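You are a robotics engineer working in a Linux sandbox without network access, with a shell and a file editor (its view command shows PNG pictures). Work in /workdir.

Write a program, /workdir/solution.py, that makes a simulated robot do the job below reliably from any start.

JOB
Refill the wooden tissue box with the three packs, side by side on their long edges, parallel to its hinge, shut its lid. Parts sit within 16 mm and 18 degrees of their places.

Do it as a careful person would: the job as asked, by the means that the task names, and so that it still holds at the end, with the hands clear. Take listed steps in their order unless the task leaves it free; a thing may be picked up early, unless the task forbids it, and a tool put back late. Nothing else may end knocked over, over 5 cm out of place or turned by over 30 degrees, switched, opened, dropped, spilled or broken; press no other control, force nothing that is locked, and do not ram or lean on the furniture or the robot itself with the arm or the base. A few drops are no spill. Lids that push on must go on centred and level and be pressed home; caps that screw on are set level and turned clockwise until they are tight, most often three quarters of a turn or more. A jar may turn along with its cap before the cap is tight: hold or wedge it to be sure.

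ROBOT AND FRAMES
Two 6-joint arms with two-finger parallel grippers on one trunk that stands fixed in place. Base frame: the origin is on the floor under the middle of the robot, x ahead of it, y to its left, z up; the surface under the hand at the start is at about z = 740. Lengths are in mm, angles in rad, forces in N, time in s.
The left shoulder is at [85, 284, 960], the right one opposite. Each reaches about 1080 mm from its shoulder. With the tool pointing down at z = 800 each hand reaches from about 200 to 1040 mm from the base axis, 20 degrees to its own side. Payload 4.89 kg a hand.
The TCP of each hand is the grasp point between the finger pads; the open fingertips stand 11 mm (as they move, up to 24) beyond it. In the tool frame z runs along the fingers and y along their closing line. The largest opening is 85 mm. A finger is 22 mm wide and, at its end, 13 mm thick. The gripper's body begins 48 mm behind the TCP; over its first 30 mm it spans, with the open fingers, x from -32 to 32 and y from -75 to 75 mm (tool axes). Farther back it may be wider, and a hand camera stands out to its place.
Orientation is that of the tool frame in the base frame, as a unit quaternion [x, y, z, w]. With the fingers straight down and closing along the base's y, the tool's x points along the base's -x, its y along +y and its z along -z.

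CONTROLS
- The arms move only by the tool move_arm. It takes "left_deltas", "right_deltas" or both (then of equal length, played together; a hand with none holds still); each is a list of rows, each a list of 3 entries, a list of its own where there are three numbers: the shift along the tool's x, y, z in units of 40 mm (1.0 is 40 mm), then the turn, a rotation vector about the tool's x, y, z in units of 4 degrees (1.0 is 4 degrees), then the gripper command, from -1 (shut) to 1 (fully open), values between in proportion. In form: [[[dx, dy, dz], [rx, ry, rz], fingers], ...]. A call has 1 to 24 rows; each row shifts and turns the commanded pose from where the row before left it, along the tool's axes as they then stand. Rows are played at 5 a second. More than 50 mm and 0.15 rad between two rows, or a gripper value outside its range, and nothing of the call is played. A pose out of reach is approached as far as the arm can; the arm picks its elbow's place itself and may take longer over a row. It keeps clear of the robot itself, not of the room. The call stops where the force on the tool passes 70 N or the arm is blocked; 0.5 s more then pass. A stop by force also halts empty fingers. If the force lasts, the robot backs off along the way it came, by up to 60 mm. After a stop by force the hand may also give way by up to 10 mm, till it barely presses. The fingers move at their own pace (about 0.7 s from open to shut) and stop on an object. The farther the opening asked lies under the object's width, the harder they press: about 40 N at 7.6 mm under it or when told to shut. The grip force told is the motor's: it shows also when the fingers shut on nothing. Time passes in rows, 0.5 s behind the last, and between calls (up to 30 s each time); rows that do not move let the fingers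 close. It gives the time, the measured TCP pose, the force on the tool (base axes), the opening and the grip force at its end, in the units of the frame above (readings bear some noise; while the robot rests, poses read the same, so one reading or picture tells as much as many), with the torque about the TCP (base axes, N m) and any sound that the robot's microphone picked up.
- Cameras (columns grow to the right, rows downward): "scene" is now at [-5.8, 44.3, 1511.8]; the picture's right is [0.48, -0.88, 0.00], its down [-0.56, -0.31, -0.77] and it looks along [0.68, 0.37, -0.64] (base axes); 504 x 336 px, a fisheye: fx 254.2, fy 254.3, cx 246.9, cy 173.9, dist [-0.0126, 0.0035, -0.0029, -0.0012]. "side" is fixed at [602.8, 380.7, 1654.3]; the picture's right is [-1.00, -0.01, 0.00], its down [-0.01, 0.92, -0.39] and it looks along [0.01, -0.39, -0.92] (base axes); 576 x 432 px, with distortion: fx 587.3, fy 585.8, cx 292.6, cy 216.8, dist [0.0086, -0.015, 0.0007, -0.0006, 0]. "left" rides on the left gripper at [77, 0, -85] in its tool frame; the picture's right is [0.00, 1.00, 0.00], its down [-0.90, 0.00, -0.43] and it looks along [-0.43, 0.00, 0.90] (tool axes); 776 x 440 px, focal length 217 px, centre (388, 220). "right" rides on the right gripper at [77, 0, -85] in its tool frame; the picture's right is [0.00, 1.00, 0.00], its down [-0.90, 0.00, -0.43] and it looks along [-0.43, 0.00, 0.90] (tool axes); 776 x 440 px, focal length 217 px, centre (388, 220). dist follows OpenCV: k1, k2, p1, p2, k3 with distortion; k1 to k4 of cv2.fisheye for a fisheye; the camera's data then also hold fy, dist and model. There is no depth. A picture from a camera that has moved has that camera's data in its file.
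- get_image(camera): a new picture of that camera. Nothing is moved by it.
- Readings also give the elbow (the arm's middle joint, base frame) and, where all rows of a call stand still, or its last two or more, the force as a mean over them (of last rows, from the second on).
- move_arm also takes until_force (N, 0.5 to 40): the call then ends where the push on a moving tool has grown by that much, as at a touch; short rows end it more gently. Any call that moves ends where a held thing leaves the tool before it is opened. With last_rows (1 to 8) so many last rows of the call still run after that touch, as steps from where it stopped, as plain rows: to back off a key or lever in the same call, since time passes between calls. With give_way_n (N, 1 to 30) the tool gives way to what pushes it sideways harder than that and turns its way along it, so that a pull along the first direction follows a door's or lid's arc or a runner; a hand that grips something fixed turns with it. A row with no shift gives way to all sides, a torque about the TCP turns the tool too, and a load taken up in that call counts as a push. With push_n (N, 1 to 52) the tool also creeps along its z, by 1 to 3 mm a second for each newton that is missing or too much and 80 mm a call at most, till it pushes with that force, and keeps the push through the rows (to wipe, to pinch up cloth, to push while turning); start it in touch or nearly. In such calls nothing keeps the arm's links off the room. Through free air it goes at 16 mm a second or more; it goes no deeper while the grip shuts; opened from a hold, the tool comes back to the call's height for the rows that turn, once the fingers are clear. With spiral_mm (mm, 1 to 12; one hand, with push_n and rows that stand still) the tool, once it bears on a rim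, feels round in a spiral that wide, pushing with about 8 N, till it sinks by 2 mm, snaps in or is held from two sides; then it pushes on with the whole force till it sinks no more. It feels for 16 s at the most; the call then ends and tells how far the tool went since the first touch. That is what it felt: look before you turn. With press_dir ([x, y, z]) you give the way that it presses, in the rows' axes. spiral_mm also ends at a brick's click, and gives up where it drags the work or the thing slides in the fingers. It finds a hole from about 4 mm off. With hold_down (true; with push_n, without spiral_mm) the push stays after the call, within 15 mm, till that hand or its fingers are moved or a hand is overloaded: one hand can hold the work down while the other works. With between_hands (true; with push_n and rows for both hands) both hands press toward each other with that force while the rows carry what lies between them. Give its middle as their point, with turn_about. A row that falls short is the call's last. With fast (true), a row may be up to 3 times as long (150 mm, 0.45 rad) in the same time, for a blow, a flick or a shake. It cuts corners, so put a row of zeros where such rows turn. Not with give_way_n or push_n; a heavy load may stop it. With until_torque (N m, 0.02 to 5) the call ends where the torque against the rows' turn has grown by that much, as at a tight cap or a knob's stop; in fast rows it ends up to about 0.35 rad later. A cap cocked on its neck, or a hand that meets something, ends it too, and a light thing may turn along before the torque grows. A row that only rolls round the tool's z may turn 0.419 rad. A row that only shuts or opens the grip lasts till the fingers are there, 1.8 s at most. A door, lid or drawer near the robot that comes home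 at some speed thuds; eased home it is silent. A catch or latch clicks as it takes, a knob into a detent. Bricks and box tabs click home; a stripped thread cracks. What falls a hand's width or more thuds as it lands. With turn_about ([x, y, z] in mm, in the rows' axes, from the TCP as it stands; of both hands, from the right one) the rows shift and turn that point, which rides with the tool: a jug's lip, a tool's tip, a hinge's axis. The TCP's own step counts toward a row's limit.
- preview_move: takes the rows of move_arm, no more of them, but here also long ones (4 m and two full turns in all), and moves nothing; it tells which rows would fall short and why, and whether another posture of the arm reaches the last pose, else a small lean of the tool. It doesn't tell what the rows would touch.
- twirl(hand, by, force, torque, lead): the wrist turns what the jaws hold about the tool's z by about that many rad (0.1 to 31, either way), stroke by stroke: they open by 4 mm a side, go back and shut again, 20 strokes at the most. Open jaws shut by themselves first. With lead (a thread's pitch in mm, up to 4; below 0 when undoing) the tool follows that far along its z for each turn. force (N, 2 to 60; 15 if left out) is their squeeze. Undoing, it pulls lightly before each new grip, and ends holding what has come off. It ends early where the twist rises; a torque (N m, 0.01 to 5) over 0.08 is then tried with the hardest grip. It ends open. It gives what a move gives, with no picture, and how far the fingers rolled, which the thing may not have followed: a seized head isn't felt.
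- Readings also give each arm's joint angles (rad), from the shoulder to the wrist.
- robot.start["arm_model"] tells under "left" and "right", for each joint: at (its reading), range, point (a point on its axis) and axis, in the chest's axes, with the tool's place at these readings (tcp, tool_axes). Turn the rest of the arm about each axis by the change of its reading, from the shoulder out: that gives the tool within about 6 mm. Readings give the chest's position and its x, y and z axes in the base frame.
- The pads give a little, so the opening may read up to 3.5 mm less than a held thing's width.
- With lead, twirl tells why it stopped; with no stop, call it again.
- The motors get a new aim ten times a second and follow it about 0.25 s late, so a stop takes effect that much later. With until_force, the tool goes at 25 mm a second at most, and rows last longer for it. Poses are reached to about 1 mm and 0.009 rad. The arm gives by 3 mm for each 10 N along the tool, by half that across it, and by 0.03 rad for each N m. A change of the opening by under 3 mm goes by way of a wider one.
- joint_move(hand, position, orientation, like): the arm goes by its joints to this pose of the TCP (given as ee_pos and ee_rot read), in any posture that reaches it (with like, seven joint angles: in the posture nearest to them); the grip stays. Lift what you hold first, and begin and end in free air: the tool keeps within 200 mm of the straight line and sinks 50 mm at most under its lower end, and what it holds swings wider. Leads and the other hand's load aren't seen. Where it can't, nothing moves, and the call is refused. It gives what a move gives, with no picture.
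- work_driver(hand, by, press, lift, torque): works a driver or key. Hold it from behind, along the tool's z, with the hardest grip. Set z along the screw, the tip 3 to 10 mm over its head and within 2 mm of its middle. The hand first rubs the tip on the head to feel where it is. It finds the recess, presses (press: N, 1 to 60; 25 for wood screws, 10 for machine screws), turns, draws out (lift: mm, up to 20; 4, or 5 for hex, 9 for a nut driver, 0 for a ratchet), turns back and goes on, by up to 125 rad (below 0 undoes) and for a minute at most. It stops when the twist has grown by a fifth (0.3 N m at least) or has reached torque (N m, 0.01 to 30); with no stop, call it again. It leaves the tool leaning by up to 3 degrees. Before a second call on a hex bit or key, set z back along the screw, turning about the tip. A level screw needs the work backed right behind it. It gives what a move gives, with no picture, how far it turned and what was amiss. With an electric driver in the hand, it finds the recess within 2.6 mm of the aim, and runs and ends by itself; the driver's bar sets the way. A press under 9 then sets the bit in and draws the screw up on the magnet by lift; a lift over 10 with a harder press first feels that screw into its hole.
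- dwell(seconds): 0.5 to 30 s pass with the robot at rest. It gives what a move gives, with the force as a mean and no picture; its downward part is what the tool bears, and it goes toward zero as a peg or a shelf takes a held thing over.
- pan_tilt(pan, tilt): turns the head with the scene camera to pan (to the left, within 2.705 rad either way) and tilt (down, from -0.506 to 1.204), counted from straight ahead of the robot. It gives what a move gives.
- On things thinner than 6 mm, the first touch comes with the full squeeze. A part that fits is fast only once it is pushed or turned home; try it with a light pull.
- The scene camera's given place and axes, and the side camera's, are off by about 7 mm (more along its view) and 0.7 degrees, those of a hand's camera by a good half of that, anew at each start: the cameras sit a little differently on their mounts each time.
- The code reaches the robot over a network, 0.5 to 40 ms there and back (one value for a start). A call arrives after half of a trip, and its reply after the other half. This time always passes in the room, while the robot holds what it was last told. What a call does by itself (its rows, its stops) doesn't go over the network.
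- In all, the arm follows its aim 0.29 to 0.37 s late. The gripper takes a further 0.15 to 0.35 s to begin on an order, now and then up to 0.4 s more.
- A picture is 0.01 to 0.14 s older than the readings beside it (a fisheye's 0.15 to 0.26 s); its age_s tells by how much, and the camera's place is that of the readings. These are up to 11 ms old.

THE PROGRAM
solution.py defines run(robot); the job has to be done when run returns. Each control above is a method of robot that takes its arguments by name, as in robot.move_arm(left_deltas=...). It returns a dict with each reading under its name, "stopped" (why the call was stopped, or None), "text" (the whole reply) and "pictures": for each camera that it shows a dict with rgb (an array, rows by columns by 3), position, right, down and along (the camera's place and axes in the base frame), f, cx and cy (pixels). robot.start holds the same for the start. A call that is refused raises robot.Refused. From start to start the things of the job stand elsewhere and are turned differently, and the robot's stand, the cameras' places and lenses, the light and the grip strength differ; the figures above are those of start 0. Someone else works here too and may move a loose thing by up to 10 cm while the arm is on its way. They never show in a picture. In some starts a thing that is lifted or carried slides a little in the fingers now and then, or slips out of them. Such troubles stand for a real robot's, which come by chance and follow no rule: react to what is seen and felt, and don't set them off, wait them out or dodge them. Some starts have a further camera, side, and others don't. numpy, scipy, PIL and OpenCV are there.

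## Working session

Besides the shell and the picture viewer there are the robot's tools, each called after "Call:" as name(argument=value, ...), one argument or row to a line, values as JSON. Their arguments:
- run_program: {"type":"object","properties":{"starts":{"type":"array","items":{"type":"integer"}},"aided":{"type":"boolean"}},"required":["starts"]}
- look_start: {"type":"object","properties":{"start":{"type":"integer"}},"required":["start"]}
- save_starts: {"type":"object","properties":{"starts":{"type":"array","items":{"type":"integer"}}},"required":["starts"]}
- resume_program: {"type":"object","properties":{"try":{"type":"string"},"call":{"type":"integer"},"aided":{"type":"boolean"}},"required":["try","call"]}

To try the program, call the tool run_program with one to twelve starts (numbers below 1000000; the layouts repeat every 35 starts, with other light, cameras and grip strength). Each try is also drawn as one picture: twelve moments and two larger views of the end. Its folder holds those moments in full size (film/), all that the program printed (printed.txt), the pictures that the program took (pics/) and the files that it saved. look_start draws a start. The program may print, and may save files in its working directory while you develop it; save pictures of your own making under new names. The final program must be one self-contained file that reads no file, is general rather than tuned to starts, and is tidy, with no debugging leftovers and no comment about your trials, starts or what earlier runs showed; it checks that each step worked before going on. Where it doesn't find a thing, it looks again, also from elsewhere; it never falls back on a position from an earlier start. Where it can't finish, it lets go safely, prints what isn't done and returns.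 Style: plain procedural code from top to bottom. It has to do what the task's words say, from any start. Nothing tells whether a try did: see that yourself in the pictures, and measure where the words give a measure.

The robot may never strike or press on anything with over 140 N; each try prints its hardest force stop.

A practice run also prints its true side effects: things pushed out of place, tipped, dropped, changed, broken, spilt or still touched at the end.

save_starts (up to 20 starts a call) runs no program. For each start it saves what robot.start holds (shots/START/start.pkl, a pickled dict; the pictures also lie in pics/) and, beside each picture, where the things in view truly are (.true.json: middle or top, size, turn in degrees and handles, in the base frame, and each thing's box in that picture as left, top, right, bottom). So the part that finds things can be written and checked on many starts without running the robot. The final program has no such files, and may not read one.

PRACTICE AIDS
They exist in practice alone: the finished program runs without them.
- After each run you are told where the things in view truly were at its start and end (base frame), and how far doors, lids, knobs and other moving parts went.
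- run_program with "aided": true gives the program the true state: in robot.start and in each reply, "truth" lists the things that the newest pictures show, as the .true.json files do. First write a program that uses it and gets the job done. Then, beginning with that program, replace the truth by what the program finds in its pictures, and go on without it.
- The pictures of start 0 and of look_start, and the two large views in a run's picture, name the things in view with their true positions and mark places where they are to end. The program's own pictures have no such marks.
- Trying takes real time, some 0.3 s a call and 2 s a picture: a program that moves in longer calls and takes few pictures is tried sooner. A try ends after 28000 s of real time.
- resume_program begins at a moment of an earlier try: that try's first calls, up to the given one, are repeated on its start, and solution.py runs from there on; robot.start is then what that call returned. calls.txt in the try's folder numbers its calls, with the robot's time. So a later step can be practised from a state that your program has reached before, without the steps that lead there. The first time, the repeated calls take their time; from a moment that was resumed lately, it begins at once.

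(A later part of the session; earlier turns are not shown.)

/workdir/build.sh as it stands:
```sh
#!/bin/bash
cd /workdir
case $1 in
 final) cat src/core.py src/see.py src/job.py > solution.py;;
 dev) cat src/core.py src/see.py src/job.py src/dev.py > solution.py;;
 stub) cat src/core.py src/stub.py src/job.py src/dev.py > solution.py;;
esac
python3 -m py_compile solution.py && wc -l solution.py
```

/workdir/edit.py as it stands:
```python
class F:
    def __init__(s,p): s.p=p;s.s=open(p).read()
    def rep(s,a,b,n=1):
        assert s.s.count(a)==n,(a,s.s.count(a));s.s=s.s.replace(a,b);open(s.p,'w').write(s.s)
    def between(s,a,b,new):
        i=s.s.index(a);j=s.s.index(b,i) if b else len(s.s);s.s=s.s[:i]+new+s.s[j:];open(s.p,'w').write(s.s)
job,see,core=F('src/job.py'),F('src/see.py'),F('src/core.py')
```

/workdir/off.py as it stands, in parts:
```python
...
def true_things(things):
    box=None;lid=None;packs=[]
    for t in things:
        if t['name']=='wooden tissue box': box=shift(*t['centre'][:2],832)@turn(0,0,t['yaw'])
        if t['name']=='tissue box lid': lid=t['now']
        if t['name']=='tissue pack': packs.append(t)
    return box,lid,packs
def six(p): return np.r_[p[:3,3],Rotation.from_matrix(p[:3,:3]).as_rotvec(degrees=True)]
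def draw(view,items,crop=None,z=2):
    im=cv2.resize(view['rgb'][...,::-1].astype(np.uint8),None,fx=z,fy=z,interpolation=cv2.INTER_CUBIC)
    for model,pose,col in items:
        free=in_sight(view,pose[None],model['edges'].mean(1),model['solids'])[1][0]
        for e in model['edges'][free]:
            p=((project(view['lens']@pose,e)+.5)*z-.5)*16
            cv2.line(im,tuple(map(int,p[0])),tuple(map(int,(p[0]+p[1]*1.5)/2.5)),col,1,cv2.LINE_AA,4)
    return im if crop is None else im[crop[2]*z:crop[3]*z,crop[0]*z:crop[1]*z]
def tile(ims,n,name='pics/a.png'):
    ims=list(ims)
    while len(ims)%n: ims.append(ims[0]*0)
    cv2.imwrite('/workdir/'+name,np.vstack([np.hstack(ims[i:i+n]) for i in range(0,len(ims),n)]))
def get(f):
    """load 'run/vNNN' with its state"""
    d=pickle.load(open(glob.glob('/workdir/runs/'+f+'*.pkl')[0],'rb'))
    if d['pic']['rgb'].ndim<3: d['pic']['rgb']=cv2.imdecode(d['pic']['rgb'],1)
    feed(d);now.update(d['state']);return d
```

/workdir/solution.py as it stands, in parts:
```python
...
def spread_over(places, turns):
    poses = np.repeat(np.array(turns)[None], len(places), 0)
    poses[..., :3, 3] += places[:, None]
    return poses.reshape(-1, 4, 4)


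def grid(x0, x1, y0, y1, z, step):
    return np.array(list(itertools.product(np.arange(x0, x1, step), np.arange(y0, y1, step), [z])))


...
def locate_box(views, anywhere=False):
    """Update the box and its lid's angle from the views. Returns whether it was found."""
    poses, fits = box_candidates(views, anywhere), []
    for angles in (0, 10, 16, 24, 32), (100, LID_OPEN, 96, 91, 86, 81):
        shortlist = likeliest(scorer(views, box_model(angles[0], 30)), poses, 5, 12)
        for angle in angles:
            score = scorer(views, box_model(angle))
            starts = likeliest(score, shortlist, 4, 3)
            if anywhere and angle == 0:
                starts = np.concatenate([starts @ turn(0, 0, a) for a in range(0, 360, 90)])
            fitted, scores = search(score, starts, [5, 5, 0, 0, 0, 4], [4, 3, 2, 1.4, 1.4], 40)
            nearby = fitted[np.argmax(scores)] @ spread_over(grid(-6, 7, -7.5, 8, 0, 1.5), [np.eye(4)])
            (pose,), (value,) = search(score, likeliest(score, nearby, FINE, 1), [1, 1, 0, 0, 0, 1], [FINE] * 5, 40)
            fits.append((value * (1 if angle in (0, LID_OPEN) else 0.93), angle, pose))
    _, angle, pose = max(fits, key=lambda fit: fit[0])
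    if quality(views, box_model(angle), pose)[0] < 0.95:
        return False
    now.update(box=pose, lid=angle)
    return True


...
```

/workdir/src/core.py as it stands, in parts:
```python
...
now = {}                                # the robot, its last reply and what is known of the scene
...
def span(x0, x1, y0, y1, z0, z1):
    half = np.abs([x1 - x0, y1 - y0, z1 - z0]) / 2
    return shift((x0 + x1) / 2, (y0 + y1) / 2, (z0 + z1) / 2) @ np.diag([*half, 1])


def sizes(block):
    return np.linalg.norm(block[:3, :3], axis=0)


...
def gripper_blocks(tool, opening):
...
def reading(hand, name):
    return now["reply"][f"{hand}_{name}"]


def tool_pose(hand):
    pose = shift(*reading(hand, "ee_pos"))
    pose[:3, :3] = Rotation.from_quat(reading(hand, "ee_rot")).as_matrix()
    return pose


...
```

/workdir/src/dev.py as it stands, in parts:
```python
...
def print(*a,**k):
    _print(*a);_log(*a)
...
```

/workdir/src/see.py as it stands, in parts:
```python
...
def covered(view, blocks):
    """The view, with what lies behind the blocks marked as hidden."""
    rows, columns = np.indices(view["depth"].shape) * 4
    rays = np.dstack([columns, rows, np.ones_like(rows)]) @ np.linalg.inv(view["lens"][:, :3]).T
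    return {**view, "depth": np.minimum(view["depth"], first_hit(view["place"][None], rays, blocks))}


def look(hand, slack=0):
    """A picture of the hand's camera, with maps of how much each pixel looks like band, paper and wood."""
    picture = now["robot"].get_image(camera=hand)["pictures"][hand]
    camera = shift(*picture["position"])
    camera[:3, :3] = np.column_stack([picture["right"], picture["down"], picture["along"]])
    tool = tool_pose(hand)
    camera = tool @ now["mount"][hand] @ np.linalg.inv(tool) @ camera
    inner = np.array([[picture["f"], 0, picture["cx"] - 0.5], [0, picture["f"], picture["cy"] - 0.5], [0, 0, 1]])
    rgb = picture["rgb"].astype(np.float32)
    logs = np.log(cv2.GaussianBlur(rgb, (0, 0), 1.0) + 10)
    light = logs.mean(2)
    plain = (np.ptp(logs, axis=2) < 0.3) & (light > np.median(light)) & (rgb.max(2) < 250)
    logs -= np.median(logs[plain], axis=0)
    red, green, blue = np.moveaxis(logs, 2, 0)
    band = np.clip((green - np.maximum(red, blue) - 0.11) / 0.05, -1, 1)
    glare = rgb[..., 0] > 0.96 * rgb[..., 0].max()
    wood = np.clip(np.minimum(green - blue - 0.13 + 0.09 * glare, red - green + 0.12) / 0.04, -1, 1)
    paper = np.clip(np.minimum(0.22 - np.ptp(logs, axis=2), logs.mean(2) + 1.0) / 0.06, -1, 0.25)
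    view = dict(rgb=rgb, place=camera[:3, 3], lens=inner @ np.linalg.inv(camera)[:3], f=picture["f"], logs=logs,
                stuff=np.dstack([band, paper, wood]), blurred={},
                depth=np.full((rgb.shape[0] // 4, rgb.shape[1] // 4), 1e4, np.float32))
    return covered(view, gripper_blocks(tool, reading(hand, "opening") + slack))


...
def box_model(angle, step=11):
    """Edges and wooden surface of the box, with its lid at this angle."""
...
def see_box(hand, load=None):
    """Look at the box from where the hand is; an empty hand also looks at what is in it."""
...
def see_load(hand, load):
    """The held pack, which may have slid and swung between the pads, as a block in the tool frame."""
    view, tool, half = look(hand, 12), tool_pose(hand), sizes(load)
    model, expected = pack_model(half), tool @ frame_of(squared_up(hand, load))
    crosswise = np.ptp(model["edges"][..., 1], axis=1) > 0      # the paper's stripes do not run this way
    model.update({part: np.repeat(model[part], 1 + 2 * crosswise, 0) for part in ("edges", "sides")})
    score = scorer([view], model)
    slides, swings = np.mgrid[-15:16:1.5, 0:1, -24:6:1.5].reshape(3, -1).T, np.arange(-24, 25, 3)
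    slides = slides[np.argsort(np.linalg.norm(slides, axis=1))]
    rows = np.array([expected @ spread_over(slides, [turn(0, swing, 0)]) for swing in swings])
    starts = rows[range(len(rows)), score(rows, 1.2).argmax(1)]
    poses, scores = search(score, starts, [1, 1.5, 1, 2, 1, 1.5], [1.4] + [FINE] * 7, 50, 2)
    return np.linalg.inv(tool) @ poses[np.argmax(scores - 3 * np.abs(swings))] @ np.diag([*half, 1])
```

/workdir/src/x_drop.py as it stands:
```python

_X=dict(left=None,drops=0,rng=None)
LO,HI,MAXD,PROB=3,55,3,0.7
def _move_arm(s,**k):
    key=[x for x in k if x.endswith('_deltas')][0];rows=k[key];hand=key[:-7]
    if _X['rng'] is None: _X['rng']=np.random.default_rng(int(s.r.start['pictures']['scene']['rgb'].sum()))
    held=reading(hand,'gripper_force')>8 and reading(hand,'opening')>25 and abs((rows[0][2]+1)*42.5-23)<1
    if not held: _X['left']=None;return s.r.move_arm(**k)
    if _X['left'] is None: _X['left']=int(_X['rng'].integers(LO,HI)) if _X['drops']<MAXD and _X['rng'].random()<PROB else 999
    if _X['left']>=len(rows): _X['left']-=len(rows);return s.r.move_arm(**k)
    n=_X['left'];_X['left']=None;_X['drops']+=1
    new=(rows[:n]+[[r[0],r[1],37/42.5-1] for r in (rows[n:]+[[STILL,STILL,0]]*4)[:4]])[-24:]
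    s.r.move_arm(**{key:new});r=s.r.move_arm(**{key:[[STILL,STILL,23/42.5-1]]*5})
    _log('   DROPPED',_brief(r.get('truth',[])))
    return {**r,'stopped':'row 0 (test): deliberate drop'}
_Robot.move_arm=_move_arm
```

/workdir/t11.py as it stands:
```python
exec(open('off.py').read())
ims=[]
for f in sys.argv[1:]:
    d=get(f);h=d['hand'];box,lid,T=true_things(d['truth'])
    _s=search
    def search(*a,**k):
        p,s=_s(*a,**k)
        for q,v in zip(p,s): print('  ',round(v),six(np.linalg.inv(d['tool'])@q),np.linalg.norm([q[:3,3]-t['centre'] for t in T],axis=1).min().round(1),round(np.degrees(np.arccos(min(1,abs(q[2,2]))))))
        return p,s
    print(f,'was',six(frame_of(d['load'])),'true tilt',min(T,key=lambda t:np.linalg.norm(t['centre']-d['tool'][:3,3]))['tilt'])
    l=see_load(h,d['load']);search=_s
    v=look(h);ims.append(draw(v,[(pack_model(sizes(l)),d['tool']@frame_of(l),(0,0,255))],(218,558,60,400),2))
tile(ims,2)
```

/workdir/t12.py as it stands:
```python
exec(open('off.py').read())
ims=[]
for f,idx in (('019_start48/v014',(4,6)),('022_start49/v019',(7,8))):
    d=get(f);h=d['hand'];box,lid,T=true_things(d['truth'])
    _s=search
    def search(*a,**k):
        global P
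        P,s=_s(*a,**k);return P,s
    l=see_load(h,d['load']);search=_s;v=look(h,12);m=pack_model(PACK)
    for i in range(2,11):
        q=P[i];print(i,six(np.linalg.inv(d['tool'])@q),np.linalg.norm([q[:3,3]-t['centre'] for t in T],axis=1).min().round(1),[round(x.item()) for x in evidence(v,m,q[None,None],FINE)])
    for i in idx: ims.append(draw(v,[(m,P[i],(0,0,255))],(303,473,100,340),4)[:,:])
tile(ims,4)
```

```bash
cd /workdir && export OMP_NUM_THREADS=1 OPENBLAS_NUM_THREADS=1 && pkill -f t10.py; cat /tmp/o2 | head -20; python3 t11.py 019_start48/v018 019_start51/v023 019_start55/v009 023_start65/v027 | awk '/was/{print;n=0;next}{n++; if(n>=5&&n<=13)print}'
```

```text
019_start48/v018 was [ -3.3   0.6  42.5  -0.2 173.6  -1.2] true tilt 0
   726 [ -9.1  -0.7  40.9  -0.7 162.8  -1.3] 7.2 11
   746 [ -7.5  -0.1  41.4  -0.3 165.3  -0.3] 5.6 9
   759 [ -5.9   0.5  41.9   0.6 168.1  -0.9] 3.9 6
   782 [ -4.   -0.2  41.8  -1.2 170.9  -2.4] 2.3 3
   846 [ -1.3   0.3  40.8   0.  173.5  -2.3] 2.8 1
   838 [ -1.2  -1.7  41.1  -1.8 174.1   2.8] 2.9 3
   899 [  2.9   0.5  38.5  -1.2 177.8  -1.7] 7.1 4
   625 [   0.6   -0.3   42.7    0.9 -177.3   -0.5] 3.0 9
   658 [  -1.1    1.6   53.4   -3.1 -175.9    2.2] 10.4 10
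019_start51/v023 was [ 15.8  -0.8  41.7  -0.4 179.8   0.2] true tilt 0
   873 [  9.4  -0.3  40.5  -0.2 169.7  -1. ] 6.3 10
   875 [  9.8   0.7  40.5   0.6 170.2  -2.1] 5.9 10
   850 [ 11.    0.   40.1   0.5 172.5  -1.5] 5.0 8
   826 [ 13.6  -2.5  40.7  -0.5 176.4   4.3] 3.8 4
   841 [ 16.   -1.   40.4  -0.6 179.9   0.3] 2.5 0
   842 [ 15.9  -0.8  40.6  -0.6 180.   -0.1] 2.3 0
   628 [  20.4   -0.8   45.9   -0.6 -172.3   -2. ] 6.2 8
   634 [  21.8   -0.3   44.9   -0.3 -170.9   -1. ] 6.9 9
   633 [  24.3   -0.2   42.5    2.1 -168.6    0.4] 9.0 11
019_start55/v009 was [ -12.2   -0.3   43.7 -177.7   -0.1  -28.4] true tilt 0
   567 [  -5.9    0.5   48.6 -179.     1.4  -10.8] 8.7 11
   630 [ -7.4   1.7  41.2 177.    1.8  18.9] 3.8 6
   693 [  -8.1   -1.6   41.4 -177.7    0.9  -20.8] 3.5 5
   777 [ -10.7    0.3   40.4 -177.3    0.4  -28.1] 1.2 0
   800 [ -11.6    0.1   40.4 -176.7    0.4  -30.4] 1.3 1
   821 [ -12.8    0.    40.5 -176.3    0.8  -32.9] 2.2 3
   845 [-13.8  -0.7  38.4 175.8  -0.2  37.9] 4.4 6
   851 [-14.8  -0.4  37.3 174.1  -0.1  42.3] 5.9 9
   846 [ -15.7   -1.1   36.5 -173.7   -0.2  -45.3] 7.2 11
023_start65/v027 was [  0.2   0.2  38.2  -0.4 179.7   0.3] true tilt 10
   462 [-14.9   0.7  39.9  -0.3 167.4   2. ] 27.7 12
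   457 [-11.6   0.6  38.3  -1.  170.2   2. ] 24.0 10
   524 [-14.4   2.4  42.4   0.1 174.9  -1.8] 28.5 5
   510 [ -5.1   0.6  34.8   0.  178.1   0.1] 16.6 2
   547 [  -2.4    0.7   33.1    0.3 -180.     1.1] 13.4 1
   552 [  -5.5    0.7   37.6   -0.3 -178.1    0.2] 18.3 2
   549 [  -0.9    0.5   34.7   -0.6 -174.7    0.5] 13.0 6
   512 [   1.4    0.5   32.8   -2.8 -173.5    3.6] 9.9 7
   551 [   1.6   -0.7   32.8   -1.2 -173.2   -0.2] 9.8 7
```

View /workdir/pics/a.png

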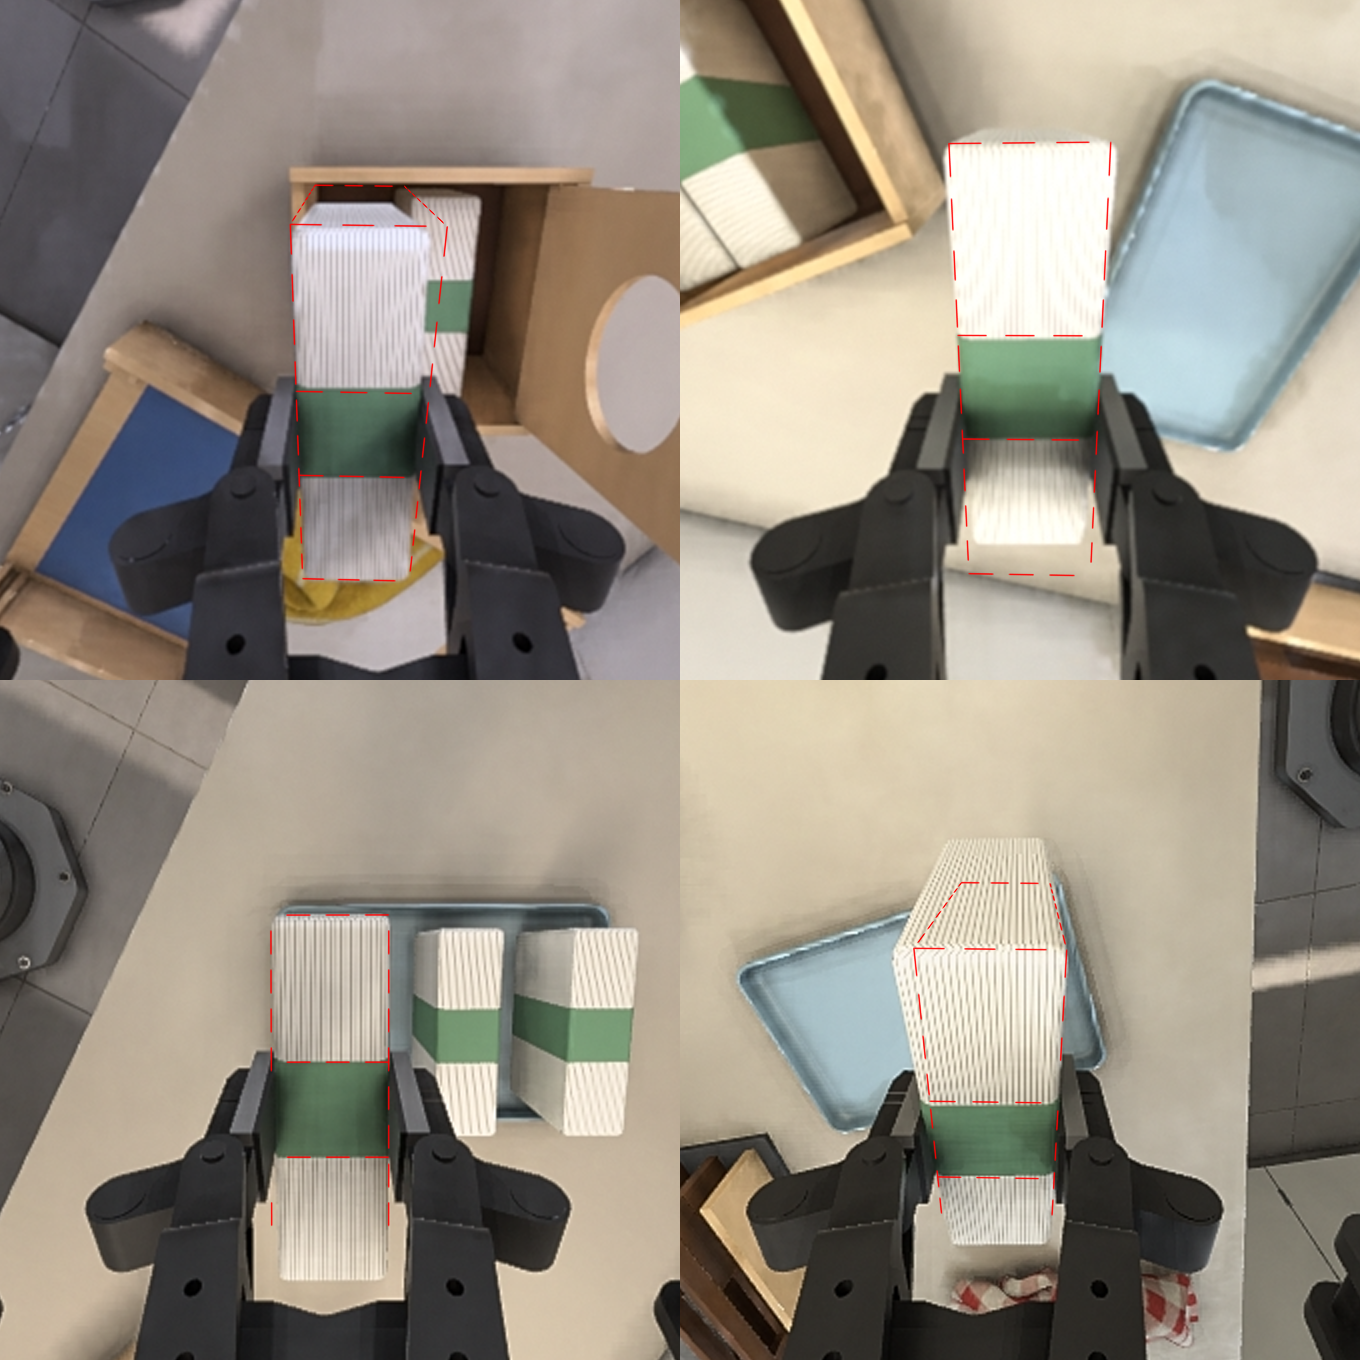

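```bash
cd /workdir && export OMP_NUM_THREADS=1 OPENBLAS_NUM_THREADS=1 && python3 - <<'E'
exec(open('edit.py').read())
see.rep('def look(hand, slack=0):','def look(hand):')
see.rep('reading(hand, "opening") + slack','reading(hand, "opening")')
see.rep('''look(hand, 12), tool_pose(hand), sizes(load)
''','''look(hand), tool_pose(hand), sizes(load)
    view["depth"][:] = 1e4      # the camera looks between the fingers, so they hide nothing of it
''')
see.rep('-24:6:1.5','-24:12:1.5')
see.rep('[1, 1.5, 1, 2, 1, 1.5], [1.4]','[1, 1, 1, 1.2, 1, 0.8], [1.4]')
E
cat > t13.py <<'E'
exec(open('off.py').read())
import os
files=[f[5:].split('_see_load')[0] for f in sorted(glob.glob('runs/*/v*_see_load.pkl')) if f[5:8]>='017'][int(sys.argv[1])::2]
R=[]
_s=search
def search(*a,**k):
    global P,S
    P,S=_s(*a,**k);return P,S
for f in files:
    d=get(f);T=true_things(d['truth'])[2];see_load(d['hand'],d['load'])
    if not T: continue
    t=min(T,key=lambda t:np.linalg.norm(t['centre']-d['tool'][:3,3]))
    R.append((f,P,S,t))
pickle.dump(R,open(f'/tmp/load{sys.argv[1]}.pkl','wb'))
E
cat > t14.py <<'E'
import pickle,numpy as np
np.set_printoptions(suppress=True,precision=1)
R=pickle.load(open('/tmp/load0.pkl','rb'))+pickle.load(open('/tmp/load1.pkl','rb'))
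for pen in 0,3,6,10:
    E=[];bad=[]
    for f,P,S,t in R:
        q=P[np.argmax(S-pen*abs(np.arange(-24,25,3)))]
        tilt=np.degrees(np.arccos(min(1,abs(q[2,2]))));tt=t['tilt']%90;tt=min(tt,90-tt)
        e=np.r_[(q[:3,3]-t['centre'])@q[:3,:3],tilt-tt];E.append(e)
        if abs(e).max()>3.5: bad.append((f,e))
    print(pen,len(R),np.mean(E,0),np.std(E,0),len(bad))
    if pen==3:
        for b in bad: print('   ',*b)
E
(python3 t13.py 0 &  python3 t13.py 1; wait); python3 t14.py
```

```text
0 221 [ 0.2 -0.   0.2  0.5] [1.2 0.6 0.8 1.5] 8
3 221 [ 0.1 -0.   0.1  0.3] [0.9 0.7 0.6 1. ] 4
    019_start55/v015 [-4.8 -0.2 -0.7 -1. ]
    019_start48/v014 [3.4 0.2 1.6 5.4]
    019_start55/v009 [-5.1 -0.9  1.3  7.9]
    019_start55/v014 [-4.5  0.8  2.3  6.5]
6 221 [ 0.1 -0.1  0.1  0.3] [0.9 0.7 0.6 1. ] 4
10 221 [ 0.1 -0.1  0.2  0.3] [1.  0.7 0.6 1.2] 5
```

```bash
cd /workdir && export OMP_NUM_THREADS=1 OPENBLAS_NUM_THREADS=1 && sed -i 's/look(h,12)/look(h)/' t12.py && sed -i "s/v=look(h);ims/v=look(h);v['depth'][:]=1e4;ims/; s/(218,558,60,400),2/(303,473,130,400),3/; s/tile(ims,2)/tile(ims,4)/" t11.py && python3 t11.py 019_start55/v009 019_start55/v015 019_start55/v010 019_start55/v014| awk '/was/{print;n=0;next}{n++; if(n>=7&&n<=13)print}' | head -16
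```

```text
019_start55/v009 was [ -12.2   -0.3   43.7 -177.7   -0.1  -28.4] true tilt 0
   833 [  -5.4    0.6   38.2 -177.8   -1.7  -21. ] 6.5 5
   930 [-10.1   0.6  41.4 178.1  -0.9  25.8] 0.8 2
   921 [ -11.6   -0.1   42.3 -176.8    0.8  -27.8] 1.1 1
   939 [ -12.8   -1.4   37.7 -176.    -1.5  -36.9] 4.6 6
   964 [ -13.6   -0.9   37.4 -175.5   -0.3  -38.7] 5.1 7
   1039 [ -14.9    1.5   38.2 -174.6    2.8  -40.5] 5.3 8
   1039 [ -15.7    0.6   38.4 -172.6    2.4  -42. ] 5.8 9
019_start55/v015 was [-11.3  -0.2  38.8 175.5   0.1  31.7] true tilt 4
   979 [  -8.     0.6   41.6 -177.8   -0.6  -22.8] 5.1 7
   969 [ -13.9   -0.3   45.8 -177.5    0.6  -28.7] 2.4 3
   928 [-15.1  -0.2  45.5 176.6   0.5  31.9] 3.5 1
   992 [-16.4   0.5  43.7 175.   -0.9  36.9] 4.8 3
   982 [-17.2   0.8  43.9 174.3  -0.8  38.3] 5.5 4
   896 [ -17.8   -0.7   39.3 -173.7   -0.3  -46.1] 8.3 9
   893 [-18.3  -0.5  39.3 173.5   0.2  47.6] 8.7 10
```

View /workdir/pics/a.png

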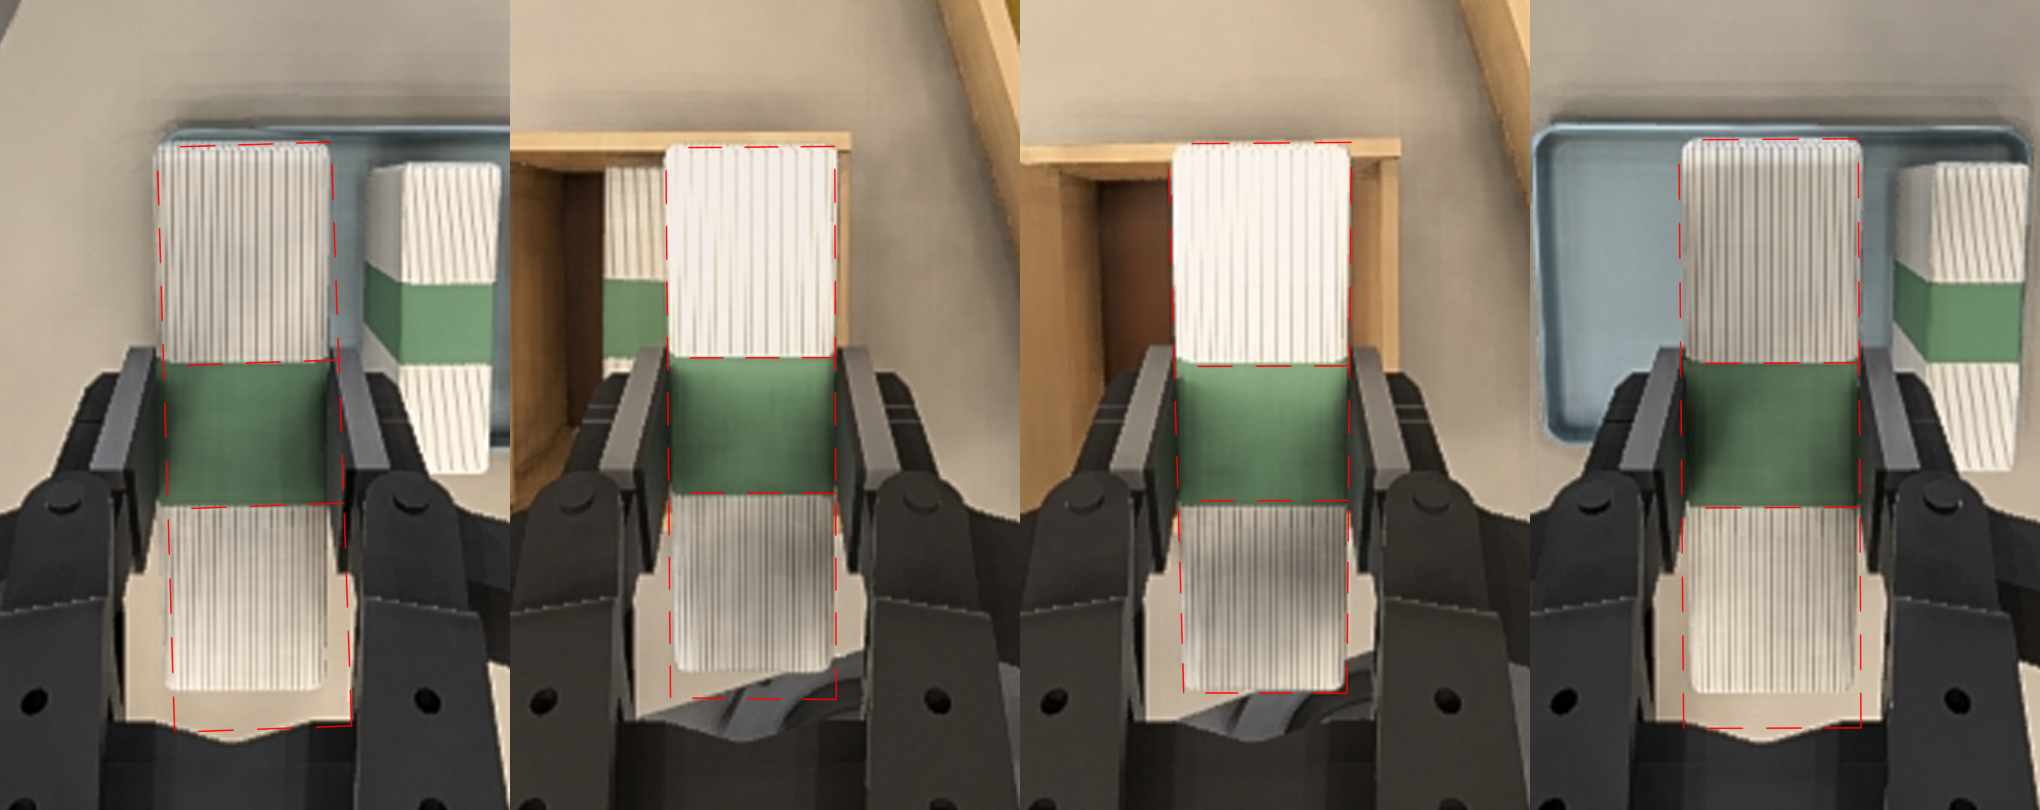

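```bash
cd /workdir && export OMP_NUM_THREADS=1 OPENBLAS_NUM_THREADS=1 && python3 - <<'E'
exec(open('edit.py').read())
see.rep('''    view, tool, half = look(hand), tool_pose(hand), sizes(load)
    view["depth"][:] = 1e4      # the camera looks between the fingers, so they hide nothing of it
''','''    tool, half = tool_pose(hand), sizes(load)
    view = look(hand, [tool @ span(-12, 12, -45, 45, -240, -49)])       # between the fingers only the palm hides it
''')
see.rep('def look(hand):','def look(hand, hiding=None):')
see.rep('covered(view, gripper_blocks(tool, reading(hand, "opening")))','covered(view, hiding or gripper_blocks(tool, reading(hand, "opening")))')
see.rep('3 * np.abs(swings)','4 * np.abs(swings)')
E
(python3 t13.py 0 &  python3 t13.py 1; wait); python3 t14.py; cat > t15.py <<'E'
exec(open('off.py').read())
ims=[]
for f in sys.argv[1:]:
    d=get(f);h=d['hand'];box,lid,T=true_things(d['truth'])
    _s=search;A=[]
    def search(*a,**k):
        p,s=_s(*a,**k)
        if len(a[1])==1 and a[2]==[1,1,0,0,0,1]: A.append((round(s[0]),six(np.linalg.inv(box)@p[0])[[0,1,5]]))
        return p,s
    see_box(h,d['load']);search=_s;print(f,now['lid'],lid);[print('  ',*a) for a in A[5:]]
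    v=look(h);ims+=[draw(v,[(box_model(l),b,(0,0,255))],(218,558,0,340),2) for l,b in ((now['lid'],now['box']),(lid,box))]
tile(ims,2)
E
python3 t15.py 022_start49/v021
```

```text
0 221 [ 0.2 -0.   0.1  0.4] [1.  0.6 0.7 1.3] 6
3 221 [ 0.2 -0.   0.1  0.3] [0.8 0.7 0.6 0.7] 2
    019_start55/v015 [-4.7 -0.1 -0.8 -1. ]
    019_start48/v014 [3.4 0.2 1.6 5.4]
6 221 [ 0.1 -0.1  0.1  0.3] [0.8 0.7 0.6 0.7] 2
10 221 [ 0.1 -0.1  0.1  0.2] [0.8 0.7 0.6 1. ] 3
022_start49/v021 100 104.0
   1215 [ 0.8  4.3 -0.2]
   1119 [-2.1  1.2 -3.3]
   936 [0.7 9.5 0.5]
   694 [ 0.8 14.9  0.3]
   650 [-4.6 -0.7 -0.4]
   661 [-4.3 -0.8 -0.6]
```

View /workdir/pics/a.png

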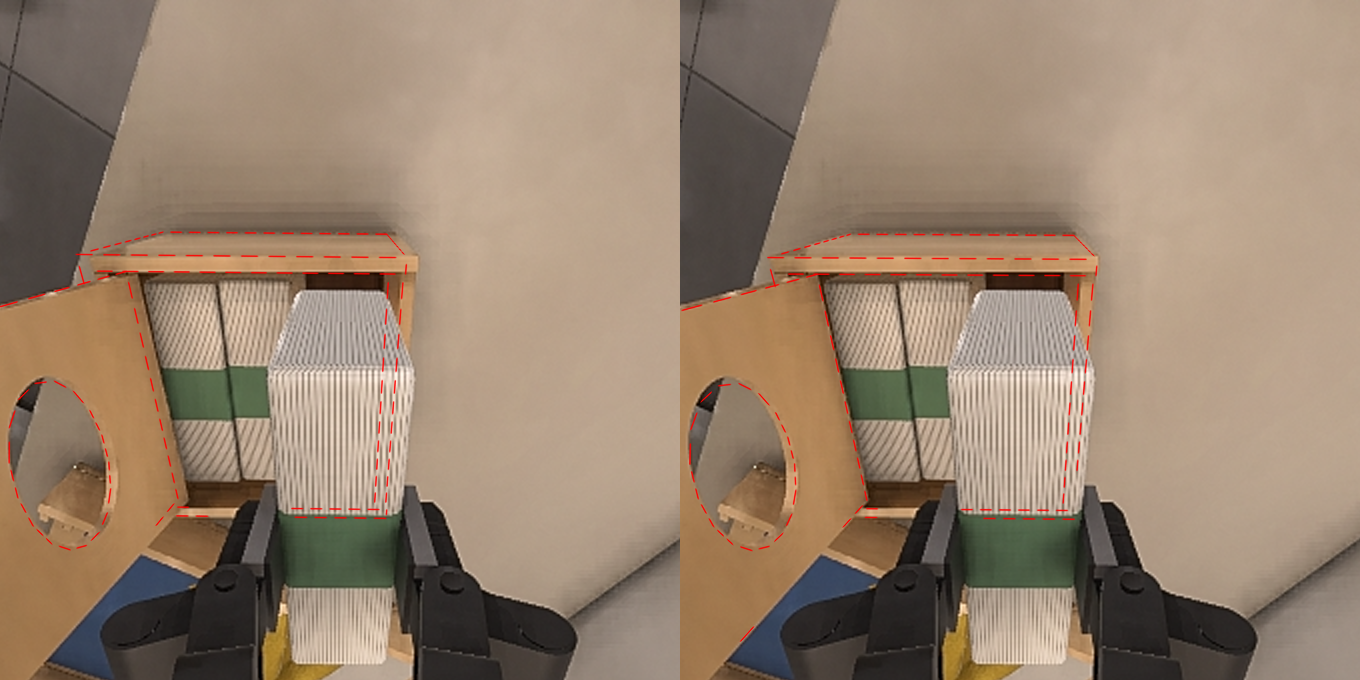

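```bash
cd /workdir && export OMP_NUM_THREADS=1 OPENBLAS_NUM_THREADS=1 && python3 - <<'E'
exec(open('edit.py').read())
see.rep('''            nearby = fitted[np.argmax(scores)] @ spread_over(grid(-6, 7, -7.5, 8, 0, 1.5), [np.eye(4)])
''','''            nearby = np.concatenate([centre @ spread_over(grid(-6, 7, -7.5, 8, 0, 1.5), [np.eye(4)])
                                     for centre in [fitted[np.argmax(scores)]] + [now["box"]] * (not anywhere)])
''')
E
python3 t15.py 022_start49/v021 | head -4; ./build.sh dev && cat src/x_drop.py >> solution.py
```

```text
022_start49/v021 104.0 104.0
   1215 [ 0.8  4.3 -0.2]
   1322 [ 0.8 -0.8 -0. ]
   936 [0.7 9.5 0.5]
1267 solution.py
```

Call:
run_program(
  starts=[60,62,65,66,67,68,69,70],
  aided=true,
)

```text
start 60: the program ran to its end; ended at 327 s after 120 calls; force stops 0; side effects: none; picture: runs/025_start60/film.png
truly, at the start (base frame, mm): wooden tissue box middle [820.0, -170.0, 786.0], turned 56.0 degrees; tissue pack middle [722.0, 13.0, 776.0], turned -147.0 degrees; tissue pack middle [777.0, 207.0, 780.0], turned -114.0 degrees; tissue pack middle [855.0, 5.0, 776.0], turned 2.0 degrees; blue stock tray middle [777.0, 207.0, 748.0], turned -114.0 degrees; tissue box lid middle [823.0, -173.0, 829.0], turned to -0.0 degrees (shut 0.0, open 104.0)
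truly, at the end (base frame, mm): wooden tissue box middle [811.0, -166.0, 786.0], turned 57.0 degrees; tissue pack middle [784.0, -150.0, 781.0], turned -122.0 degrees; tissue pack middle [840.0, -186.0, 781.0], turned -122.0 degrees; tissue pack middle [811.0, -167.0, 781.0], turned 58.0 degrees; red checked tea towel middle [790.0, 538.0, 759.0]; yellow dish cloth middle [846.0, -414.0, 762.0]; bamboo linen crate middle [850.0, -440.0, 765.0], turned -90.0 degrees
truly, parts that move: tissue box lid turns from 0 (shut) to 104 (open) degrees: -0 at the start, -0 to 104 on the way, -0 at the end
Done: the three packs are in the box and its lid is shut.

start 62: the program ran to its end; ended at 271 s after 106 calls; force stops 0; side effects: none; picture: runs/025_start62/film.png
truly, at the start (base frame, mm): wooden tissue box middle [728.0, -278.0, 786.0], turned -73.0 degrees; tissue pack middle [641.0, -33.0, 776.0], turned 106.0 degrees; tissue pack middle [737.0, 48.0, 780.0], turned -98.0 degrees; tissue pack middle [947.0, -124.0, 776.0], turned -120.0 degrees; tissue box lid middle [724.0, -279.0, 829.0], turned to -0.0 degrees (shut 0.0, open 104.0); red checked tea towel middle [740.0, 388.0, 759.0]; blue stock tray middle [778.0, 47.0, 748.0], turned -98.0 degrees; pale divider middle [953.0, 260.0, 774.0], turned -90.0 degrees; yellow dish cloth middle [796.0, -564.0, 762.0]; dark end board middle [985.0, 260.0, 782.0], turned -90.0 degrees; bamboo linen crate middle [800.0, -590.0, 765.0], turned -90.0 degrees
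truly, at the end (base frame, mm): wooden tissue box middle [733.0, -275.0, 786.0], turned -73.0 degrees; tissue pack middle [737.0, -275.0, 781.0], turned -73.0 degrees; tissue pack middle [768.0, -265.0, 781.0], turned 107.0 degrees; tissue pack middle [701.0, -284.0, 781.0], turned 107.0 degrees; red checked tea towel middle [740.0, 388.0, 759.0]; tissue box lid middle [729.0, -276.0, 829.0], turned to -0.0 degrees (shut 0.0, open 104.0); yellow dish cloth middle [796.0, -564.0, 762.0]; bamboo linen crate middle [800.0, -590.0, 765.0], turned -90.0 degrees
truly, parts that move: tissue box lid turns from 0 (shut) to 104 (open) degrees: -0 at the start, -0 to 104 on the way, -0 at the end
Done: the three packs are in the box and its lid is shut.

start 65: the program ran to its end; ended at 148 s after 59 calls; force stops 0; side effects: none; picture: runs/025_start65/film.png
truly, at the start (base frame, mm): wooden tissue box middle [791.0, -190.0, 786.0], turned -161.0 degrees; tissue pack middle [764.0, 139.0, 780.0], turned -84.0 degrees; tissue pack middle [827.0, -38.0, 776.0], turned 4.0 degrees; tissue pack middle [983.0, -29.0, 776.0], turned 103.0 degrees; tissue box lid middle [790.0, -186.0, 829.0], turned to -0.0 degrees (shut 0.0, open 104.0)
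truly, at the end (base frame, mm): wooden tissue box middle [706.0, -194.0, 786.0], turned -158.0 degrees; tissue pack middle [764.0, 139.0, 780.0], turned -84.0 degrees; tissue pack middle [714.0, -210.0, 761.0], turned 22.0 degrees; tissue pack middle [983.0, -29.0, 776.0], turned 103.0 degrees; tissue box lid middle [731.0, -254.0, 884.0], turned to 104.0 degrees (shut 0.0, open 104.0); red checked tea towel middle [790.0, 488.0, 759.0]; yellow dish cloth middle [846.0, -464.0, 762.0]; bamboo linen crate middle [850.0, -490.0, 765.0], turned -90.0 degrees
truly, parts that move: tissue box lid turns from 0 (shut) to 104 (open) degrees: -0 at the start, -0 to 104 on the way, 104 at the end
Not done: 0 of 3 packs are in place and the job is not finished: no further pack could be found and gripped.

start 66: the program ran to its end; ended at 388 s after 142 calls; force stops 0; side effects: none; picture: runs/025_start66/film.png
truly, at the start (base frame, mm): wooden tissue box middle [768.0, -96.0, 786.0], turned -178.0 degrees; tissue pack middle [694.0, 41.0, 776.0], turned -160.0 degrees; tissue pack middle [787.0, 165.0, 780.0], turned 78.0 degrees; tissue pack middle [940.0, 31.0, 776.0], turned 127.0 degrees; red checked tea towel middle [740.0, 538.0, 759.0]; tissue box lid middle [768.0, -92.0, 829.0], turned to -0.0 degrees (shut 0.0, open 104.0); blue stock tray middle [736.0, 185.0, 748.0], turned -103.0 degrees; pale divider middle [953.0, 410.0, 774.0], turned -90.0 degrees; dark end board middle [985.0, 410.0, 782.0], turned -90.0 degrees; board stand middle [985.0, 410.0, 752.0], turned -90.0 degrees; dark end board middle [1017.0, 410.0, 782.0], turned -90.0 degrees; yellow dish cloth middle [796.0, -414.0, 762.0]
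truly, at the end (base frame, mm): wooden tissue box middle [770.0, -103.0, 786.0], turned -176.0 degrees; tissue pack middle [771.0, -138.0, 781.0], turned -176.0 degrees; tissue pack middle [769.0, -106.0, 781.0], turned 4.0 degrees; tissue pack middle [766.0, -70.0, 781.0], turned -177.0 degrees; red checked tea towel middle [740.0, 538.0, 759.0]; yellow dish cloth middle [796.0, -414.0, 762.0]; bamboo linen crate middle [800.0, -440.0, 765.0], turned -90.0 degrees
truly, parts that move: tissue box lid turns from 0 (shut) to 104 (open) degrees: -0 at the start, -0 to 104 on the way, -0 at the end
Done: the three packs are in the box and its lid is shut.

start 67: the program ran to its end; ended at 311 s after 113 calls; force stops 0; side effects: none; picture: runs/025_start67/film.png
truly, at the start (base frame, mm): wooden tissue box middle [799.0, -254.0, 786.0], turned 35.0 degrees; tissue pack middle [743.0, -113.0, 776.0], turned -165.0 degrees; tissue pack middle [765.0, 50.0, 780.0], turned 134.0 degrees; tissue pack middle [965.0, -124.0, 776.0], turned 92.0 degrees; blue stock tray middle [726.0, 65.0, 748.0], turned -91.0 degrees; tissue box lid middle [801.0, -258.0, 829.0], turned to -0.0 degrees (shut 0.0, open 104.0); red checked tea towel middle [740.0, 388.0, 759.0]; pale divider middle [953.0, 260.0, 774.0], turned -90.0 degrees; yellow dish cloth middle [796.0, -564.0, 762.0]
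truly, at the end (base frame, mm): wooden tissue box middle [742.0, -229.0, 786.0], turned 37.0 degrees; tissue pack middle [762.0, -257.0, 781.0], turned -143.0 degrees; tissue pack middle [722.0, -200.0, 781.0], turned -143.0 degrees; tissue pack middle [739.0, -227.0, 781.0], turned 37.0 degrees; red checked tea towel middle [740.0, 388.0, 759.0]; yellow dish cloth middle [796.0, -564.0, 762.0]; bamboo linen crate middle [800.0, -590.0, 765.0], turned -90.0 degrees; tissue box lid middle [745.0, -233.0, 829.0], turned to -0.0 degrees (shut 0.0, open 104.0)
truly, parts that move: tissue box lid turns from 0 (shut) to 104 (open) degrees: -0 at the start, -0 to 104 on the way, -0 at the end
Done: the three packs are in the box and its lid is shut.

start 68: the program ran to its end; ended at 303 s after 88 calls; force stops 0; side effects: none; picture: runs/025_start68/film.png
truly, at the start (base frame, mm): wooden tissue box middle [841.0, -139.0, 786.0], turned -153.0 degrees; tissue pack middle [732.0, -4.0, 776.0], turned 15.0 degrees; tissue pack middle [812.0, 165.0, 780.0], turned -95.0 degrees; tissue pack middle [878.0, 160.0, 780.0], turned -95.0 degrees; tissue box lid middle [839.0, -135.0, 829.0], turned to -0.0 degrees (shut 0.0, open 104.0); blue stock tray middle [812.0, 165.0, 748.0], turned -95.0 degrees; red checked tea towel middle [790.0, 488.0, 759.0]
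truly, at the end (base frame, mm): wooden tissue box middle [847.0, -147.0, 786.0], turned -152.0 degrees; tissue pack middle [858.0, -169.0, 781.0], turned 26.0 degrees; tissue pack middle [826.0, -111.0, 781.0], turned -152.0 degrees; tissue pack middle [878.0, 160.0, 780.0], turned -95.0 degrees; red checked tea towel middle [790.0, 488.0, 759.0]; yellow dish cloth middle [846.0, -464.0, 762.0]; bamboo linen crate middle [850.0, -490.0, 765.0], turned -90.0 degrees
truly, parts that move: tissue box lid turns from 0 (shut) to 104 (open) degrees: -0 at the start, -0 to 104 on the way, 104 at the end
Not done: 2 of 3 packs are in place and the job is not finished: no further pack could be found and gripped.

start 69: the program ran to its end; ended at 326 s after 107 calls; force stops 0; side effects: none; picture: runs/025_start69/film.png
truly, at the start (base frame, mm): wooden tissue box middle [788.0, -216.0, 786.0], turned -157.0 degrees; tissue pack middle [739.0, -70.0, 776.0], turned 160.0 degrees; tissue pack middle [786.0, 64.0, 780.0], turned -93.0 degrees; tissue pack middle [974.0, 1.0, 776.0], turned -51.0 degrees; tissue box lid middle [787.0, -212.0, 829.0], turned to -0.0 degrees (shut 0.0, open 104.0); yellow dish cloth middle [846.0, -514.0, 762.0]; blue stock tray middle [786.0, 64.0, 748.0], turned -93.0 degrees
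truly, at the end (base frame, mm): wooden tissue box middle [789.0, -215.0, 786.0], turned -156.0 degrees; tissue pack middle [786.0, -209.0, 781.0], turned -156.0 degrees; tissue pack middle [775.0, -177.0, 781.0], turned -155.0 degrees; tissue pack middle [974.0, 1.0, 776.0], turned -51.0 degrees; red checked tea towel middle [790.0, 438.0, 759.0]; tissue box lid middle [816.0, -274.0, 884.0], turned to 104.0 degrees (shut 0.0, open 104.0); yellow dish cloth middle [846.0, -514.0, 762.0]; bamboo linen crate middle [850.0, -540.0, 765.0], turned -90.0 degrees
truly, parts that move: tissue box lid turns from 0 (shut) to 104 (open) degrees: -0 at the start, -0 to 104 on the way, 104 at the end
Not done: 2 of 3 packs are in place and the job is not finished: no further pack could be found and gripped.

start 70: the program ran to its end; ended at 474 s after 164 calls; force stops 0; side effects: none; picture: runs/025_start70/film.png
truly, at the start (base frame, mm): wooden tissue box middle [707.0, -25.0, 786.0], turned -32.0 degrees; tissue pack middle [607.0, 205.0, 776.0], turned 100.0 degrees; tissue pack middle [768.0, 177.0, 780.0], turned -85.0 degrees; tissue pack middle [834.0, 184.0, 780.0], turned -85.0 degrees; tissue box lid middle [704.0, -29.0, 829.0], turned to -0.0 degrees (shut 0.0, open 104.0); blue stock tray middle [768.0, 177.0, 748.0], turned -85.0 degrees; red checked tea towel middle [740.0, 538.0, 759.0]
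truly, at the end (base frame, mm): wooden tissue box middle [710.0, -19.0, 786.0], turned -31.0 degrees; tissue pack middle [694.0, -49.0, 781.0], turned -31.0 degrees; tissue pack middle [729.0, 11.0, 781.0], turned 148.0 degrees; tissue pack middle [712.0, -16.0, 781.0], turned -32.0 degrees; red checked tea towel middle [740.0, 538.0, 759.0]; yellow dish cloth middle [796.0, -414.0, 762.0]; bamboo linen crate middle [800.0, -440.0, 765.0], turned -90.0 degrees
truly, parts that move: tissue box lid turns from 0 (shut) to 104 (open) degrees: -0 at the start, -0 to 104 on the way, -0 at the end
Done: the three packs are in the box and its lid is shut.
```

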